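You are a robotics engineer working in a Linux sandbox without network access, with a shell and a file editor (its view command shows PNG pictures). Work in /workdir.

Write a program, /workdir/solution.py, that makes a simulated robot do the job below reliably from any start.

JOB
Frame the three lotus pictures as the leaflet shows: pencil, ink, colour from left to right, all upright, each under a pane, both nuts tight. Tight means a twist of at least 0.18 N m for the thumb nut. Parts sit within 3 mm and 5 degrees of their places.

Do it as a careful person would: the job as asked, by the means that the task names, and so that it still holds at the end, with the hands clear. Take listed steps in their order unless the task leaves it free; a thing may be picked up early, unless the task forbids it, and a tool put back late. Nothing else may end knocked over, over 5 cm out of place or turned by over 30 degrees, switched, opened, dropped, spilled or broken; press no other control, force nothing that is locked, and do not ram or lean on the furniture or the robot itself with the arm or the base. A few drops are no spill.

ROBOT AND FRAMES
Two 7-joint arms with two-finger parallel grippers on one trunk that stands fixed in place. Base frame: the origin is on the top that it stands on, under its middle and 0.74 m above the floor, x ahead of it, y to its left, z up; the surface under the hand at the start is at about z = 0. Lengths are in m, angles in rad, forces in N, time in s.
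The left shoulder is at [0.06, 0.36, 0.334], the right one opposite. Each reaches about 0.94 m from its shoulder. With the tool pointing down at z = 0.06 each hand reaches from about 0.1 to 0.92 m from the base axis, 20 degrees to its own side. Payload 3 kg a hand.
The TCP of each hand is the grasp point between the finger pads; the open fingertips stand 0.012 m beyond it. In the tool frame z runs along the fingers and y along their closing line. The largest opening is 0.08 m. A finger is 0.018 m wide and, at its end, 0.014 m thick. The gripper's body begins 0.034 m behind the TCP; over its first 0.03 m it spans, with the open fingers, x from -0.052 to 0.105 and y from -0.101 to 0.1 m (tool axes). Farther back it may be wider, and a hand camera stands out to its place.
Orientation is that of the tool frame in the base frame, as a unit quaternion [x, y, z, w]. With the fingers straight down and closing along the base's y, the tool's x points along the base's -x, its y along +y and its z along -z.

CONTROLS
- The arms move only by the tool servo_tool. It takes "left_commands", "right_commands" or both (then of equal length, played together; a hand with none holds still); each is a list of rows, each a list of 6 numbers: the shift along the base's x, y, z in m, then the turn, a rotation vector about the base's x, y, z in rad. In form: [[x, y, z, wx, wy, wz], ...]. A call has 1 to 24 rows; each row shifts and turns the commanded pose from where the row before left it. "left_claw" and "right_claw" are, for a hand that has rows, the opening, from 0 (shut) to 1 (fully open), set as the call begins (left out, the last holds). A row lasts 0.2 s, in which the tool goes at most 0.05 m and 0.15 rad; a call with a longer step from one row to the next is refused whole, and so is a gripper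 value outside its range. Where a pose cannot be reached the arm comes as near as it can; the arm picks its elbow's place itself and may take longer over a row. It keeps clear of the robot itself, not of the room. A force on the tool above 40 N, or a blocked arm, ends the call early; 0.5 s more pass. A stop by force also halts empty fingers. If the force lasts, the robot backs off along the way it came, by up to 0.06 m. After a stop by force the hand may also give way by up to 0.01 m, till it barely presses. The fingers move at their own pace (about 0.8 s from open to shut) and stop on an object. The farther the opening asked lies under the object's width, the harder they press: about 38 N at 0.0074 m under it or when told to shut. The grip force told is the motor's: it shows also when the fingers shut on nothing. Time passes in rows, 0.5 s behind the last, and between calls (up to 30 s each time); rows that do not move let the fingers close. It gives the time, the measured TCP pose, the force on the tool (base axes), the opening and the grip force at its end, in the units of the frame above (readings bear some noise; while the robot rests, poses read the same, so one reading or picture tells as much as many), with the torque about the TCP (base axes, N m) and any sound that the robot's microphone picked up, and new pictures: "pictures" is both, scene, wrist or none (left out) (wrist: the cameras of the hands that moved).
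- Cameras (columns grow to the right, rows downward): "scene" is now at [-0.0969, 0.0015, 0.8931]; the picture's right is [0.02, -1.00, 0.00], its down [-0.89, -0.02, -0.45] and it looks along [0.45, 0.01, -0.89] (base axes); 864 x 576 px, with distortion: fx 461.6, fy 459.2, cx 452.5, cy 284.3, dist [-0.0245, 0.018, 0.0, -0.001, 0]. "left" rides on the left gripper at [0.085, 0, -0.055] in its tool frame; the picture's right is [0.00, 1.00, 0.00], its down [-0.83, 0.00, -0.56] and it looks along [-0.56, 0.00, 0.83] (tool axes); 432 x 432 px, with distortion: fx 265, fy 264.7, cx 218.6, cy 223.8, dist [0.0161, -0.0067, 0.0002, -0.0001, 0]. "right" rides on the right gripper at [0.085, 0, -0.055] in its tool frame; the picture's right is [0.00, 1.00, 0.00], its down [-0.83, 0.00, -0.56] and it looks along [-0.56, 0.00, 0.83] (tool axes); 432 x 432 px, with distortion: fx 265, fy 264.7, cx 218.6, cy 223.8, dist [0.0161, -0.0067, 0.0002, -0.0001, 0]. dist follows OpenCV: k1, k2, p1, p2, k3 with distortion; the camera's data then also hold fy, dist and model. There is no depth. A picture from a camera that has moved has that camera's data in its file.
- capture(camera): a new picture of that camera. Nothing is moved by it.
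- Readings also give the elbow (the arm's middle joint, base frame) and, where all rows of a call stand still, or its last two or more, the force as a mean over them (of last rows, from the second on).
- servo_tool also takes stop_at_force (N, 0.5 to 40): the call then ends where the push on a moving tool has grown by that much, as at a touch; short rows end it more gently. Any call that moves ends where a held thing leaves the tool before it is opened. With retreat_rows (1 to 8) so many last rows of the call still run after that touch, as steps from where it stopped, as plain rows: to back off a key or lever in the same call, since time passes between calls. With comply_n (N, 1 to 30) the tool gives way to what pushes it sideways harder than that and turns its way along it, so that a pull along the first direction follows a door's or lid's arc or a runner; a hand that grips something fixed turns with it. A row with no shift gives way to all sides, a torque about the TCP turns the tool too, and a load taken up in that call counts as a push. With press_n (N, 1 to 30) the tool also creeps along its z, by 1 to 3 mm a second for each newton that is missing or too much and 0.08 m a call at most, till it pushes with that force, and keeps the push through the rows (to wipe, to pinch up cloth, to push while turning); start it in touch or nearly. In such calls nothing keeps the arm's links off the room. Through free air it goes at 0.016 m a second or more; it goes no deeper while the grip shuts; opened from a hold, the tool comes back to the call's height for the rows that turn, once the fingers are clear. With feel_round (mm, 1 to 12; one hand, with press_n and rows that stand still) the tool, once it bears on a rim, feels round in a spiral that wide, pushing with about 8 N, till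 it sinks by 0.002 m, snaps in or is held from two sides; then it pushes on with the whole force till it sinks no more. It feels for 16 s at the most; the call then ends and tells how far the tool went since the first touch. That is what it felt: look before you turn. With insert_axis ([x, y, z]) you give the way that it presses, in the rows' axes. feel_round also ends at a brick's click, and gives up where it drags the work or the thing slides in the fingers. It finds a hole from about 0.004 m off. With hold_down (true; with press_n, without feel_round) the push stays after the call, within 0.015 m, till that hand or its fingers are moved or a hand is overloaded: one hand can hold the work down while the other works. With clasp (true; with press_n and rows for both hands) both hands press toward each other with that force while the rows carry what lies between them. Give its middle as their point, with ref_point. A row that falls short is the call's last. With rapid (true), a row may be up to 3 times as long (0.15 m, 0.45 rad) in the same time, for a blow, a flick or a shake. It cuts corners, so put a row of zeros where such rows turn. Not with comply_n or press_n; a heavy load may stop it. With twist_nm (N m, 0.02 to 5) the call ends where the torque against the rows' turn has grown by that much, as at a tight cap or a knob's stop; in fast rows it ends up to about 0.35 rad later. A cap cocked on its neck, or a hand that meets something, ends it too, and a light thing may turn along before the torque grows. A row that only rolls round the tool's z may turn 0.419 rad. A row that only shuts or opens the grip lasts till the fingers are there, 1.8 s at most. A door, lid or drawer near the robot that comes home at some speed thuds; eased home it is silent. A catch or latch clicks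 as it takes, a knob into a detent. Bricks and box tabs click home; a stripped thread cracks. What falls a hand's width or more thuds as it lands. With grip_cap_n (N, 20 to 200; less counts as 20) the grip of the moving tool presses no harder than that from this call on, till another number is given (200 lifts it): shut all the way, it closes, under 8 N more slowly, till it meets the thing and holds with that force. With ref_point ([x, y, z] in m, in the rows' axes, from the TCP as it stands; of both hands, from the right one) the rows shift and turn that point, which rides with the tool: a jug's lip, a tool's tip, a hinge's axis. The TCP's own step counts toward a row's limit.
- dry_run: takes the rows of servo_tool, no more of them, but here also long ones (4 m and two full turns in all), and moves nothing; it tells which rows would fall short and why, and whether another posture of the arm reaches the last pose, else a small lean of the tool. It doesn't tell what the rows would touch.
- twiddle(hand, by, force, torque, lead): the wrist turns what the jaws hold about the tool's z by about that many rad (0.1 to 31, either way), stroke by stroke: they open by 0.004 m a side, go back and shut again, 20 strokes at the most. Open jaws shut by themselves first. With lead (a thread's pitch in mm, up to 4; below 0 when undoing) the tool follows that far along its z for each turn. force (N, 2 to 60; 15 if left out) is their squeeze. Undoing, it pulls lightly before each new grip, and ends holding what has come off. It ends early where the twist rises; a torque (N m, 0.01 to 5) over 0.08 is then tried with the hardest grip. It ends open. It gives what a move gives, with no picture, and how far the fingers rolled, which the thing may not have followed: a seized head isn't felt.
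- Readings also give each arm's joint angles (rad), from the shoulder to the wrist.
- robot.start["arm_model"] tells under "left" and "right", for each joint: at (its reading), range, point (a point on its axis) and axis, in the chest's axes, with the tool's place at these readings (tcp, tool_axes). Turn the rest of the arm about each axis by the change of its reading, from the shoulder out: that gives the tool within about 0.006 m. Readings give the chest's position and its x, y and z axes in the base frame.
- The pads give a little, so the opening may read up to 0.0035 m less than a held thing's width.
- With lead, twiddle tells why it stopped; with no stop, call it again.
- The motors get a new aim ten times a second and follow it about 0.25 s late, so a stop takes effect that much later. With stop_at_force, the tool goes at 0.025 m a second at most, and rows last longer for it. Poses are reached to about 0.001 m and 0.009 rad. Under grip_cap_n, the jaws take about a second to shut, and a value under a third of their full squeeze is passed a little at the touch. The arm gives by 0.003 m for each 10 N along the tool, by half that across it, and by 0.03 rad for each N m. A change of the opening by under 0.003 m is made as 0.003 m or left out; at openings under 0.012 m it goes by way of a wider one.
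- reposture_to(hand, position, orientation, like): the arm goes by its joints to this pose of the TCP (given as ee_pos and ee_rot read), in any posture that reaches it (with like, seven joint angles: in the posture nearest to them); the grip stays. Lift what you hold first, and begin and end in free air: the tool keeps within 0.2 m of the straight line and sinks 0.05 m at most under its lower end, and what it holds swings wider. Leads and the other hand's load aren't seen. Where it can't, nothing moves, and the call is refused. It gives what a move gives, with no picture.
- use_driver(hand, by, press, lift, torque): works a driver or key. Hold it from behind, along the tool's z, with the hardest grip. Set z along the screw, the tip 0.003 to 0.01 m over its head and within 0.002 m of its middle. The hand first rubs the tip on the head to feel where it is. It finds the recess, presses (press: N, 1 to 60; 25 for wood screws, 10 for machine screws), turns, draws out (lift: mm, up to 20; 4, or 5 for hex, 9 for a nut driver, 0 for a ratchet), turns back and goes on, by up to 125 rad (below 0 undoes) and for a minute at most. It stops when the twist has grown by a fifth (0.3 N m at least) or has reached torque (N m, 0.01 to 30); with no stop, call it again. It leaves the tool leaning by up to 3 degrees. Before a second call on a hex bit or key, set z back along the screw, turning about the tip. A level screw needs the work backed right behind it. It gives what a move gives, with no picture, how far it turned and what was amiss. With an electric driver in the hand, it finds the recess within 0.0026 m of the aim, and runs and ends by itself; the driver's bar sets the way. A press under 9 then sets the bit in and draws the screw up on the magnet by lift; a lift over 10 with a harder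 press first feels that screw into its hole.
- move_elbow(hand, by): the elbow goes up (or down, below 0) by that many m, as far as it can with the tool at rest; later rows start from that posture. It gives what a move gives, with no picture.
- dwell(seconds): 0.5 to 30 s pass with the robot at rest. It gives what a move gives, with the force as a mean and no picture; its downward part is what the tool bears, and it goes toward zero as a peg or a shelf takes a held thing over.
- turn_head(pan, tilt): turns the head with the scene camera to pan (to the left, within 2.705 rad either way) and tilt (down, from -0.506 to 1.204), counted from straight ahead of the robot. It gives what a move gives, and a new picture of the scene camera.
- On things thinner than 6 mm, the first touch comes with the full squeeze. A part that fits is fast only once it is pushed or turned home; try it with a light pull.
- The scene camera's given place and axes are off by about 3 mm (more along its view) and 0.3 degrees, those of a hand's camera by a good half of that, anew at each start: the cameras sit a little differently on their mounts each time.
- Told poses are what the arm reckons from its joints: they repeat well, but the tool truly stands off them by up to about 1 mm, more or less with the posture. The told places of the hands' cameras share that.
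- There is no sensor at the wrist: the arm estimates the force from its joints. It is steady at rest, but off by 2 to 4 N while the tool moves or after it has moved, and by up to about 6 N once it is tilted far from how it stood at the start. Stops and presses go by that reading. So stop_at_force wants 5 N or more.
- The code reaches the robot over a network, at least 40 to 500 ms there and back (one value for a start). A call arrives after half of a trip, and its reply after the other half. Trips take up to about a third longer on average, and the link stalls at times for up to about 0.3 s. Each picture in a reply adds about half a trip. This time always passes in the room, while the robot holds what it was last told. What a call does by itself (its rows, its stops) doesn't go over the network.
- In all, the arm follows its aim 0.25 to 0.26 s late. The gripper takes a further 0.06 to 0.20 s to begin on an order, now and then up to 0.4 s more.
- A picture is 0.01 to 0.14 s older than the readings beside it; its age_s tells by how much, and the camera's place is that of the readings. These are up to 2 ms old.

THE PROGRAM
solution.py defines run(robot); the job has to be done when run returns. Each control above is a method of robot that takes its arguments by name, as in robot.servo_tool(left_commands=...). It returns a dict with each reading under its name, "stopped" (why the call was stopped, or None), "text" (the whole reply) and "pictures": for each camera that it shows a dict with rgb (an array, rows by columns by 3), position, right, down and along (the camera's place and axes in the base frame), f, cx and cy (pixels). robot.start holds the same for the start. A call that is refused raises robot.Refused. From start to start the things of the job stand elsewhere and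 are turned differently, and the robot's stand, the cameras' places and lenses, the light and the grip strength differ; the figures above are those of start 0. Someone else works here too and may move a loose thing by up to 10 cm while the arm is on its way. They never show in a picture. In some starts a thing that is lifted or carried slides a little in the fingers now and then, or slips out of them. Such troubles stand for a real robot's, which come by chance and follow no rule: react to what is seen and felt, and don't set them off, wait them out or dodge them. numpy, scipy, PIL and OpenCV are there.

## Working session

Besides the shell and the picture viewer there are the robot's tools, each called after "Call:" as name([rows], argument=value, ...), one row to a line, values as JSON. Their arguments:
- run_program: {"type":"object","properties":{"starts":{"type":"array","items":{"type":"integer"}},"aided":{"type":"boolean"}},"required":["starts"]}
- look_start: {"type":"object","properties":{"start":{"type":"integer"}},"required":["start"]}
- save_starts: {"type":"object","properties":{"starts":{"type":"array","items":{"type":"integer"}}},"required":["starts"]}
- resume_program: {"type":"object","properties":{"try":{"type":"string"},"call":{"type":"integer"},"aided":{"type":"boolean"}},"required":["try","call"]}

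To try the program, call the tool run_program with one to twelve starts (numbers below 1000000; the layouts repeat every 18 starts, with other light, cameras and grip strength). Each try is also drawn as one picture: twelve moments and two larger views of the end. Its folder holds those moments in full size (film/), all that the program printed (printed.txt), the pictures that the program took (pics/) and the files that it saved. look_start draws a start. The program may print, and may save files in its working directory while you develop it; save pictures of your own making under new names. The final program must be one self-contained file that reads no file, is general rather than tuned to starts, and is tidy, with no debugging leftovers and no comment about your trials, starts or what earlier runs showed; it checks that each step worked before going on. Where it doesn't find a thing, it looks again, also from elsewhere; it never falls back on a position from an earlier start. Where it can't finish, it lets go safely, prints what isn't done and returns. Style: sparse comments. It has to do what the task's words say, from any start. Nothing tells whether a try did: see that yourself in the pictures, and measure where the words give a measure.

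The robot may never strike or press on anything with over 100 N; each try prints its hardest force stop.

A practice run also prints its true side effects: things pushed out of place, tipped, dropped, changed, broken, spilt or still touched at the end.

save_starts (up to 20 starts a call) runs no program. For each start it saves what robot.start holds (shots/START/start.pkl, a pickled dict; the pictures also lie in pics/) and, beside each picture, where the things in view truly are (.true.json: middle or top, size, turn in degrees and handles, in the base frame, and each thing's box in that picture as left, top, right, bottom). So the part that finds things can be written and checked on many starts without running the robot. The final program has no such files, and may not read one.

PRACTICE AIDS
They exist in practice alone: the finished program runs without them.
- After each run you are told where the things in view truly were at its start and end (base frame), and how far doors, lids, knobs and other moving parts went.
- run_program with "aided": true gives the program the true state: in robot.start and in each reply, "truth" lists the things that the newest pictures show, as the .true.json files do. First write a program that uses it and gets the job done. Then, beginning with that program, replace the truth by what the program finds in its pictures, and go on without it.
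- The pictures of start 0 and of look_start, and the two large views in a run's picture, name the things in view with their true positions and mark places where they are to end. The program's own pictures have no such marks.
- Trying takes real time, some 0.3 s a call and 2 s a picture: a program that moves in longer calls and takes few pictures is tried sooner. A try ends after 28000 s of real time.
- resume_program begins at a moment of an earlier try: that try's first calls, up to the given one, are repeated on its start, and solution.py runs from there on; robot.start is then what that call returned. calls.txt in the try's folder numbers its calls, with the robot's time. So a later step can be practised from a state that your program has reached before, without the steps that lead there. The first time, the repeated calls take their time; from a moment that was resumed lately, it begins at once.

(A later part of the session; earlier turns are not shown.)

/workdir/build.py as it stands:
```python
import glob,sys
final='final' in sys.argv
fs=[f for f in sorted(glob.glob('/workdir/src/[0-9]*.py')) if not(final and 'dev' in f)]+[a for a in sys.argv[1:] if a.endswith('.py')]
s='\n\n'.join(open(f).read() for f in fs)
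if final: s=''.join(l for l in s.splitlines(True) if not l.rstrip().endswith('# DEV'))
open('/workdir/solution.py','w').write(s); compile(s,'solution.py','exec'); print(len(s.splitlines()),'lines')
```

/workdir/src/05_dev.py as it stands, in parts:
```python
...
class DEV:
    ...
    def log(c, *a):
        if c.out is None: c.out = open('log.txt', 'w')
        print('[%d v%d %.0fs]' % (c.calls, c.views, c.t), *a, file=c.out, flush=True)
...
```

```bash
cd /workdir && d=$(ls -d runs/* | tail -1); echo $d; grep -v hop $d/log.txt | cut -c1-620
```

```text
runs/010_start2
[1 v0 591s]     twiddle left [256.8 -93.7  53.8] F [0.7, 0.2, -0.3] T [0.08, 0.04, 0.0] w 0.0376 it turns too hard, or the strokes slip, at about 0.45 N m
[1 v0 591s]       ['fingers rolled: 16.668', 'strokes: 9', 'stopped: it turns too hard, or the strokes slip, at about 0.45 N m']
[2 v0 591s] [{'name': 'frame back', 'centre': [0.257, 0.038, 0.029], 'size': [0.3, 0.125, 0.041], 'yaw': -90.0, 'tilt': 0, 'foot_top_z': [0.008, 0.049]}, {'name': 'thumb nut', 'centre': [0.257, -0.094, 0.044], 'size': [0.026, 0.026, 0.013], 'yaw': 48.0, 'tilt': 0, 'foot_top_z': [0.037, 0.05]}, {'name': 'thumb nut', 'centre': [0.37, -0.327, 0.015], 'size': [0.026, 0.026, 0.013], 'yaw': 20.0, 'tilt': 0, 'foot_top_z': [0.008, 0.021]}]
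[2 v0 591s] time_s: 590.9
left_ee_pos: [0.2568, -0.0937, 0.0538]
left_ee_rot: [0.827, 0.563, 0.009, -0.001]
left_ft_force: [0.7, 0.2, -0.3]
left_mean force: [0.73, 0.15, -0.29]
left_ft_torque: [0.08, 0.04, 0.0]
left_width: 0.0376
left_grip_force: 0.0
left_joint angles: [0.592, 0.466, 0.497, 2.363, -0.585, 0.431, -0.358]
left_elbow: [0.2089, 0.2121, 0.584]
right_ee_pos: [0.4187, -0.3811, 0.3601]
right_ee_rot: [0.0, 1.0, -0.001, 0.003]
right_ft_force: [1.6, 1.7, 1.8]
right_mean force: [1.6, 1.65, 1.76]
right_ft_torque: [-0.18, 0.07, 0.13]
right_width: 0.0598
right_grip_force: 0.0
right_joint angles: [-0.154, -0.621, 0.084, 2.588, 0.051, 1.166, -0.105]
right_elbow: [-0.055, -0.3351, 0.639]
chest position: [0.0001, 0.0001, 0.3339]
chest axes: [[1.0, 0.0, 0.0], [0.0, 1.0, 0.0], [0.0, 0.0, 1.0]]
head pan, tilt: [0.066, 1.112]
fingers rolled: 16.668
strokes: 9
stopped: it turns too hard, or the strokes slip, at about 0.45 N m
[2 v0 591s] ['stopped', 'text', 'time_s', 'left_ee_pos', 'left_ee_rot', 'left_ft_force', 'left_mean force', 'left_ft_torque', 'left_width', 'left_grip_force', 'left_joint angles', 'left_elbow', 'right_ee_pos', 'right_ee_rot', 'right_ft_force', 'right_mean force', 'right_ft_torque', 'right_width', 'right_grip_force', 'right_joint angles', 'right_elbow', 'chest position', 'chest axes', 'head pan, tilt', 'fingers rolled', 'strokes', 'truth', 'pictures']
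[4 v0 594s]     servo_tool left [256.9 -93.8  53.7] F [-1.2, 4.9, 13.5] T [0.11, 0.14, 0.12] w 0.0236 
[4 v0 594s]       []
[4 v0 594s] 0.04 [ -0.2   -0.5   -1.7   -2.5    0.75 -40.52] [-0.5, 3.0, 10.0] [0.02, 0.14, 0.19] 0.024 21.8 None []
[4 v0 594s] 0.04 [ -0.2   -0.5   -2.9   -3.88  -0.15 -79.35] [-0.1, 0.9, 9.5] [-0.04, 0.14, 0.2] 0.0241 21.8 None []
[4 v0 594s] 0.04 [  -0.3    -0.8    -3.3    -4.76    1.69 -114.32] [-0.5, 1.7, 12.4] [0.0, 0.18, 0.32] 0.0244 21.6 None []
[4 v0 594s] 0.04 [  -0.4    -1.1    -3.1    -4.43    1.95 -160.96] [-0.9, 0.4, 11.9] [0.08, 0.16, 0.23] 0.0248 22.0 None []
[4 v0 594s] 0.04 [  -0.5    -1.2    -3.1    -6.41    5.46 -199.42] [-2.8, 1.9, 13.4] [0.05, 0.12, 0.31] 0.0249 21.5 None []
[4 v0 594s] 0.04 [  -0.6    -1.4    -3.1    -6.01   -1.55 -240.63] [-1.4, -1.0, 12.5] [0.02, 0.22, 0.27] 0.025 21.7 None []
[4 v0 594s] 0.04 [  -0.7    -1.5    -3.1    -6.34    3.09 -279.07] [-0.7, -1.7, 10.5] [0.09, 0.24, 0.3] 0.0252 22.0 None []
[4 v0 594s] 0.04 [  -0.5    -1.2    -3.1     0.12    5.06 -325.52] [-1.9, 1.0, 11.1] [-0.02, 0.09, 0.16] 0.0252 21.9 None []
[4 v0 594s] 0.04 [  -0.4    -1.2    -3.1    -0.76    6.87 -357.79] [-2.3, 1.4, 12.3] [-0.03, 0.02, 0.22] 0.0253 22.4 None []
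[4 v0 594s] 0.04 [  -0.5    -1.2    -3.1     1.3     0.93 -397.21] [-2.4, 0.5, 12.1] [0.12, 0.05, 0.18] 0.0253 22.1 None []
[4 v0 594s] 0.04 [  -0.6    -1.3    -3.1    -0.61    4.47 -442.91] [-1.0, 0.6, 11.8] [0.22, 0.18, 0.06] 0.0252 21.7 None []
[4 v0 594s] 0.04 [  -0.6    -1.3    -3.1     1.38    5.78 -483.39] [-0.8, 0.6, 12.1] [0.14, 0.18, 0.06] 0.025 22.0 None []
[4 v0 594s] 0.04 [  -0.4    -1.2    -3.1     1.68    5.95 -520.13] [-1.0, 0.6, 11.6] [0.04, 0.24, 0.01] 0.025 22.1 None []
[4 v0 594s] 0.04 [  -0.3    -1.     -3.1     3.86   -0.02 -568.19] [-0.4, 0.1, 11.8] [0.11, 0.28, 0.0] 0.0248 22.2 None []
[4 v0 594s] 0.04 [  -0.6    -1.2    -3.1    -2.6     2.86 -608.1 ] [-0.3, 0.0, 11.7] [0.14, 0.35, 0.1] 0.0246 22.1 None []
[4 v0 594s] 0.04 [  -0.8    -1.3    -3.1    -2.28    3.01 -646.03] [0.4, 0.1, 11.8] [0.22, 0.34, 0.04] 0.0243 22.0 None []
[4 v0 594s] -0.04 [  -0.4    -1.2    -3.1    -0.87    4.03 -614.41] [0.8, 0.8, 14.0] [0.25, 0.34, -0.18] 0.0244 22.1 None []
[4 v0 594s] -0.04 [   0.     -1.     -3.1    -0.66    6.71 -577.05] [0.9, 1.1, 12.2] [0.14, 0.32, -0.09] 0.0248 22.3 None []
[4 v0 594s] -0.04 [   0.3    -0.6    -3.1    -1.57    3.7  -530.26] [2.5, 0.3, 11.8] [0.1, 0.27, -0.11] 0.0249 21.9 None []
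[4 v0 594s] -0.04 [   0.6    -0.4    -3.1    -0.21    4.69 -492.3 ] [2.6, 0.5, 11.9] [0.06, 0.23, -0.08] 0.025 21.6 None []
[4 v0 594s] -0.04 [   0.8    -0.2    -3.1    -0.54    4.51 -451.82] [2.2, 1.2, 11.8] [0.03, 0.21, -0.18] 0.0252 22.0 None []
[4 v0 594s] -0.04 [   1.     -0.4    -3.      2.56   -0.66 -412.45] [2.4, 3.3, 14.0] [0.23, 0.17, -0.09] 0.0252 21.8 None []
[4 v0 594s] -0.04 [   1.1    -0.3    -3.      3.89    0.3  -371.19] [2.9, 2.6, 12.0] [0.18, 0.13, -0.02] 0.0253 22.4 None []
[4 v0 594s] -0.04 [   0.8    -0.5    -3.     -2.05    1.14 -327.36] [3.2, 0.0, 11.6] [0.21, 0.25, -0.05] 0.0253 21.3 None []
[4 v0 594s] -0.04 [   0.8    -0.5    -3.     -2.35    0.95 -287.99] [3.7, 0.1, 12.1] [0.2, 0.35, -0.01] 0.0252 21.4 None []
[4 v0 594s] -0.04 [   0.8    -0.6    -3.     -3.81    2.39 -245.07] [3.5, 0.0, 11.4] [0.21, 0.19, -0.05] 0.025 22.4 None []
[4 v0 594s] -0.04 [   0.8    -0.5    -3.     -2.94    0.54 -208.36] [2.7, 0.2, 11.0] [0.08, 0.21, 0.06] 0.025 22.6 None []
[4 v0 594s] -0.04 [   0.9    -0.3    -3.     -4.41    1.95 -162.7 ] [2.9, 0.3, 11.2] [0.01, 0.2, 0.09] 0.0248 22.4 None []
[4 v0 594s] -0.04 [   0.9    -0.3    -3.     -4.68    1.76 -125.98] [2.7, 4.3, 14.2] [0.04, 0.05, 0.13] 0.0246 22.3 None []
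[4 v0 594s] -0.04 [  0.7   -0.7   -3.    -4.44   4.31 -85.47] [1.2, -0.1, 10.0] [0.06, 0.08, 0.15] 0.0244 21.7 None []
[5 v0 594s] [{'name': 'frame back', 'centre': [0.257, 0.038, 0.029], 'size': [0.3, 0.125, 0.041], 'yaw': -90.0, 'tilt': 0, 'foot_top_z': [0.008, 0.049]}, {'name': 'thumb nut', 'centre': [0.258, -0.094, 0.044], 'size': [0.026, 0.026, 0.013], 'yaw': 49.0, 'tilt': 0, 'foot_top_z': [0.037, 0.05]}, {'name': 'thumb nut', 'centre': [0.37, -0.327, 0.015], 'size': [0.026, 0.026, 0.013], 'yaw': 20.0, 'tilt': 0, 'foot_top_z': [0.008, 0.021]}]
```

```bash
cd /workdir && cat > dev/x_nut.py <<'E'
def run(robot):
    def truth():
        r = robot.capture(camera='left')
        return [(t['name'][:7], t['yaw'], t['centre']) for t in r['truth'] if ('nut' in t['name'] and t['centre'][2] > .03) or 'back' in t['name']]
    def tw(**k):
        r = robot.twiddle(hand='left', **k)
        DEV.log(k, [l for l in r['text'].split('\n') if not l.startswith(('left', 'right', 'time', 'chest', 'head'))], truth())
        return r
    tw(by=14, lead=1.0, torque=0.06)
    for t in (0.06, 0.12, 0.2, 0.3, 0.4, 0.7):
        tw(by=6, lead=1.0, torque=t)
        for u in (0.1, 0.15, 0.2, 0.27, 0.35, 0.5):
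            r = tw(by=-0.8, lead=-1.0, torque=u)
            if not r['stopped']: break
E
python build.py dev/x_nut.py
```

```text
837 lines
```

Call:
resume_program(try="009_start2", call=300, aided=true)

```text
start 2: the program ran to its end; ended at 891 s after 52 calls; force stops 0; side effects: none; picture: runs/011_start2/film.png
truly, at the start (base frame, m): frame back middle [0.258, 0.035, 0.029], turned -91.0 degrees; pencil picture middle [0.392, 0.247, 0.017], turned -91.0 degrees; acrylic pane middle [0.384, -0.183, 0.017], turned -91.0 degrees; ink picture middle [0.264, 0.355, 0.017], turned -91.0 degrees; acrylic pane middle [0.252, -0.285, 0.017], turned -91.0 degrees; colour picture middle [0.262, 0.25, 0.017], turned -91.0 degrees; acrylic pane middle [0.254, -0.18, 0.017], turned -91.0 degrees; frame front middle [0.423, 0.031, 0.02], turned -91.0 degrees; thumb nut middle [0.348, 0.38, 0.015], turned 79.0 degrees; thumb nut middle [0.37, -0.327, 0.015], turned 20.0 degrees; framing leaflet middle [0.623, -0.037, 0.133], turned -90.0 degrees; framing board middle [0.343, 0.033, 0.008], turned -91.0 degrees
truly, at the end (base frame, m): frame back middle [0.257, 0.041, 0.029], turned -92.0 degrees; pencil picture middle [0.26, 0.122, 0.022], turned -92.0 degrees; acrylic pane middle [0.255, -0.039, 0.026], turned -92.0 degrees; colour picture middle [0.254, -0.039, 0.022], turned -92.0 degrees; acrylic pane middle [0.26, 0.121, 0.026], turned -92.0 degrees; frame front middle [0.257, 0.042, 0.032], turned -92.0 degrees; thumb nut middle [0.252, -0.091, 0.044], turned 108.0 degrees; thumb nut middle [0.37, -0.327, 0.015], turned 20.0 degrees; framing board middle [0.343, 0.033, 0.008], turned -91.0 degrees; framing leaflet middle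 [0.623, -0.037, 0.133], turned -90.0 degrees
```

```bash
cd /workdir && d=$(ls -d runs/* | tail -1); echo $d; grep -v hop $d/log.txt | cut -c10-330 | sed 's/the twist at the wrist rose to the torque asked for/ROSE/'
```

```text
runs/011_start2
 {'by': 14, 'lead': 1.0, 'torque': 0.06} ['fingers rolled: 13.998', 'strokes: 6'] [('frame b', -91.0, [0.258, 0.04, 0.029]), ('thumb n', 169.0, [0.254, -0.092, 0.044])]
 {'by': 6, 'lead': 1.0, 'torque': 0.06} ['fingers rolled: 1.868', 'strokes: 3', 'stopped: ROSE'] [('frame b', -92.0, [0.258, 0.04, 0.029]), ('thumb n', 69.0, [0.254, -0.092, 0.044])]
 {'by': -0.8, 'lead': -1.0, 'torque': 0.1} ['fingers rolled: -0.803', 'strokes: 1'] [('frame b', -92.0, [0.258, 0.04, 0.029]), ('thumb n', 115.0, [0.254, -0.092, 0.044])]
 {'by': 6, 'lead': 1.0, 'torque': 0.12} ['fingers rolled: 0.977', 'strokes: 2', 'stopped: ROSE'] [('frame b', -92.0, [0.258, 0.04, 0.029]), ('thumb n', 63.0, [0.254, -0.092, 0.044])]
 {'by': -0.8, 'lead': -1.0, 'torque': 0.1} ['fingers rolled: -0.017', 'strokes: 2', 'stopped: ROSE'] [('frame b', -92.0, [0.258, 0.04, 0.029]), ('thumb n', 65.0, [0.254, -0.092, 0.044])]
 {'by': -0.8, 'lead': -1.0, 'torque': 0.15} ['fingers rolled: -0.803', 'strokes: 2'] [('frame b', -92.0, [0.258, 0.04, 0.029]), ('thumb n', 110.0, [0.254, -0.092, 0.044])]
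 {'by': 6, 'lead': 1.0, 'torque': 0.2} ['fingers rolled: 0.977', 'strokes: 2', 'stopped: ROSE'] [('frame b', -92.0, [0.257, 0.04, 0.029]), ('thumb n', 56.0, [0.254, -0.092, 0.044])]
 {'by': -0.8, 'lead': -1.0, 'torque': 0.1} ['fingers rolled: -0.017', 'strokes: 2', 'stopped: ROSE'] [('frame b', -92.0, [0.257, 0.04, 0.029]), ('thumb n', 58.0, [0.254, -0.092, 0.044])]
 {'by': -0.8, 'lead': -1.0, 'torque': 0.15} ['fingers rolled: 0.0', 'strokes: 2', 'stopped: ROSE'] [('frame b', -92.0, [0.257, 0.04, 0.029]), ('thumb n', 59.0, [0.253, -0.092, 0.044])]
 {'by': -0.8, 'lead': -1.0, 'torque': 0.2} ['fingers rolled: -0.803', 'strokes: 2'] [('frame b', -92.0, [0.257, 0.04, 0.029]), ('thumb n', 104.0, [0.253, -0.092, 0.044])]
 {'by': 6, 'lead': 1.0, 'torque': 0.3} ['fingers rolled: 0.977', 'strokes: 2', 'stopped: ROSE'] [('frame b', -92.0, [0.257, 0.04, 0.029]), ('thumb n', 50.0, [0.253, -0.092, 0.044])]
 {'by': -0.8, 'lead': -1.0, 'torque': 0.1} ['fingers rolled: -0.017', 'strokes: 2', 'stopped: ROSE'] [('frame b', -92.0, [0.257, 0.04, 0.029]), ('thumb n', 52.0, [0.253, -0.092, 0.044])]
 {'by': -0.8, 'lead': -1.0, 'torque': 0.15} ['fingers rolled: -0.035', 'strokes: 2', 'stopped: ROSE'] [('frame b', -92.0, [0.257, 0.04, 0.029]), ('thumb n', 54.0, [0.253, -0.092, 0.044])]
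 {'by': -0.8, 'lead': -1.0, 'torque': 0.2} ['fingers rolled: -0.017', 'strokes: 2', 'stopped: ROSE'] [('frame b', -92.0, [0.257, 0.04, 0.029]), ('thumb n', 56.0, [0.253, -0.092, 0.044])]
 {'by': -0.8, 'lead': -1.0, 'torque': 0.27} ['fingers rolled: -0.803', 'strokes: 1'] [('frame b', -92.0, [0.257, 0.04, 0.029]), ('thumb n', 101.0, [0.253, -0.092, 0.044])]
 {'by': 6, 'lead': 1.0, 'torque': 0.4} ['fingers rolled: 6.004', 'strokes: 3'] [('frame b', -92.0, [0.257, 0.041, 0.029]), ('thumb n', 48.0, [0.253, -0.091, 0.044])]
 {'by': -0.8, 'lead': -1.0, 'torque': 0.1} ['fingers rolled: -0.367', 'strokes: 2', 'stopped: ROSE'] [('frame b', -92.0, [0.257, 0.041, 0.029]), ('thumb n', 50.0, [0.253, -0.091, 0.044])]
 {'by': -0.8, 'lead': -1.0, 'torque': 0.15} ['fingers rolled: -0.017', 'strokes: 2', 'stopped: ROSE'] [('frame b', -92.0, [0.257, 0.041, 0.029]), ('thumb n', 52.0, [0.253, -0.091, 0.044])]
 {'by': -0.8, 'lead': -1.0, 'torque': 0.2} ['fingers rolled: -0.017', 'strokes: 2', 'stopped: ROSE'] [('frame b', -92.0, [0.257, 0.041, 0.029]), ('thumb n', 56.0, [0.253, -0.091, 0.044])]
 {'by': -0.8, 'lead': -1.0, 'torque': 0.27} ['fingers rolled: -0.803', 'strokes: 1'] [('frame b', -92.0, [0.257, 0.041, 0.029]), ('thumb n', 102.0, [0.253, -0.091, 0.044])]
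 {'by': 6, 'lead': 1.0, 'torque': 0.7} ['fingers rolled: 6.004', 'strokes: 3'] [('frame b', -92.0, [0.257, 0.041, 0.029]), ('thumb n', 47.0, [0.252, -0.091, 0.044])]
 {'by': -0.8, 'lead': -1.0, 'torque': 0.1} ['fingers rolled: -0.279', 'strokes: 2', 'stopped: ROSE'] [('frame b', -92.0, [0.257, 0.041, 0.029]), ('thumb n', 48.0, [0.252, -0.091, 0.044])]
 {'by': -0.8, 'lead': -1.0, 'torque': 0.15} ['fingers rolled: -0.035', 'strokes: 2', 'stopped: ROSE'] [('frame b', -92.0, [0.257, 0.041, 0.029]), ('thumb n', 49.0, [0.252, -0.091, 0.044])]
 {'by': -0.8, 'lead': -1.0, 'torque': 0.2} ['fingers rolled: -0.017', 'strokes: 2', 'stopped: ROSE'] [('frame b', -92.0, [0.257, 0.041, 0.029]), ('thumb n', 52.0, [0.252, -0.091, 0.044])]
 {'by': -0.8, 'lead': -1.0, 'torque': 0.27} ['fingers rolled: -0.209', 'strokes: 2', 'stopped: ROSE'] [('frame b', -92.0, [0.257, 0.041, 0.029]), ('thumb n', 62.0, [0.252, -0.091, 0.044])]
 {'by': -0.8, 'lead': -1.0, 'torque': 0.35} ['fingers rolled: -0.803', 'strokes: 1'] [('frame b', -92.0, [0.257, 0.041, 0.029]), ('thumb n', 108.0, [0.252, -0.091, 0.044])]
```

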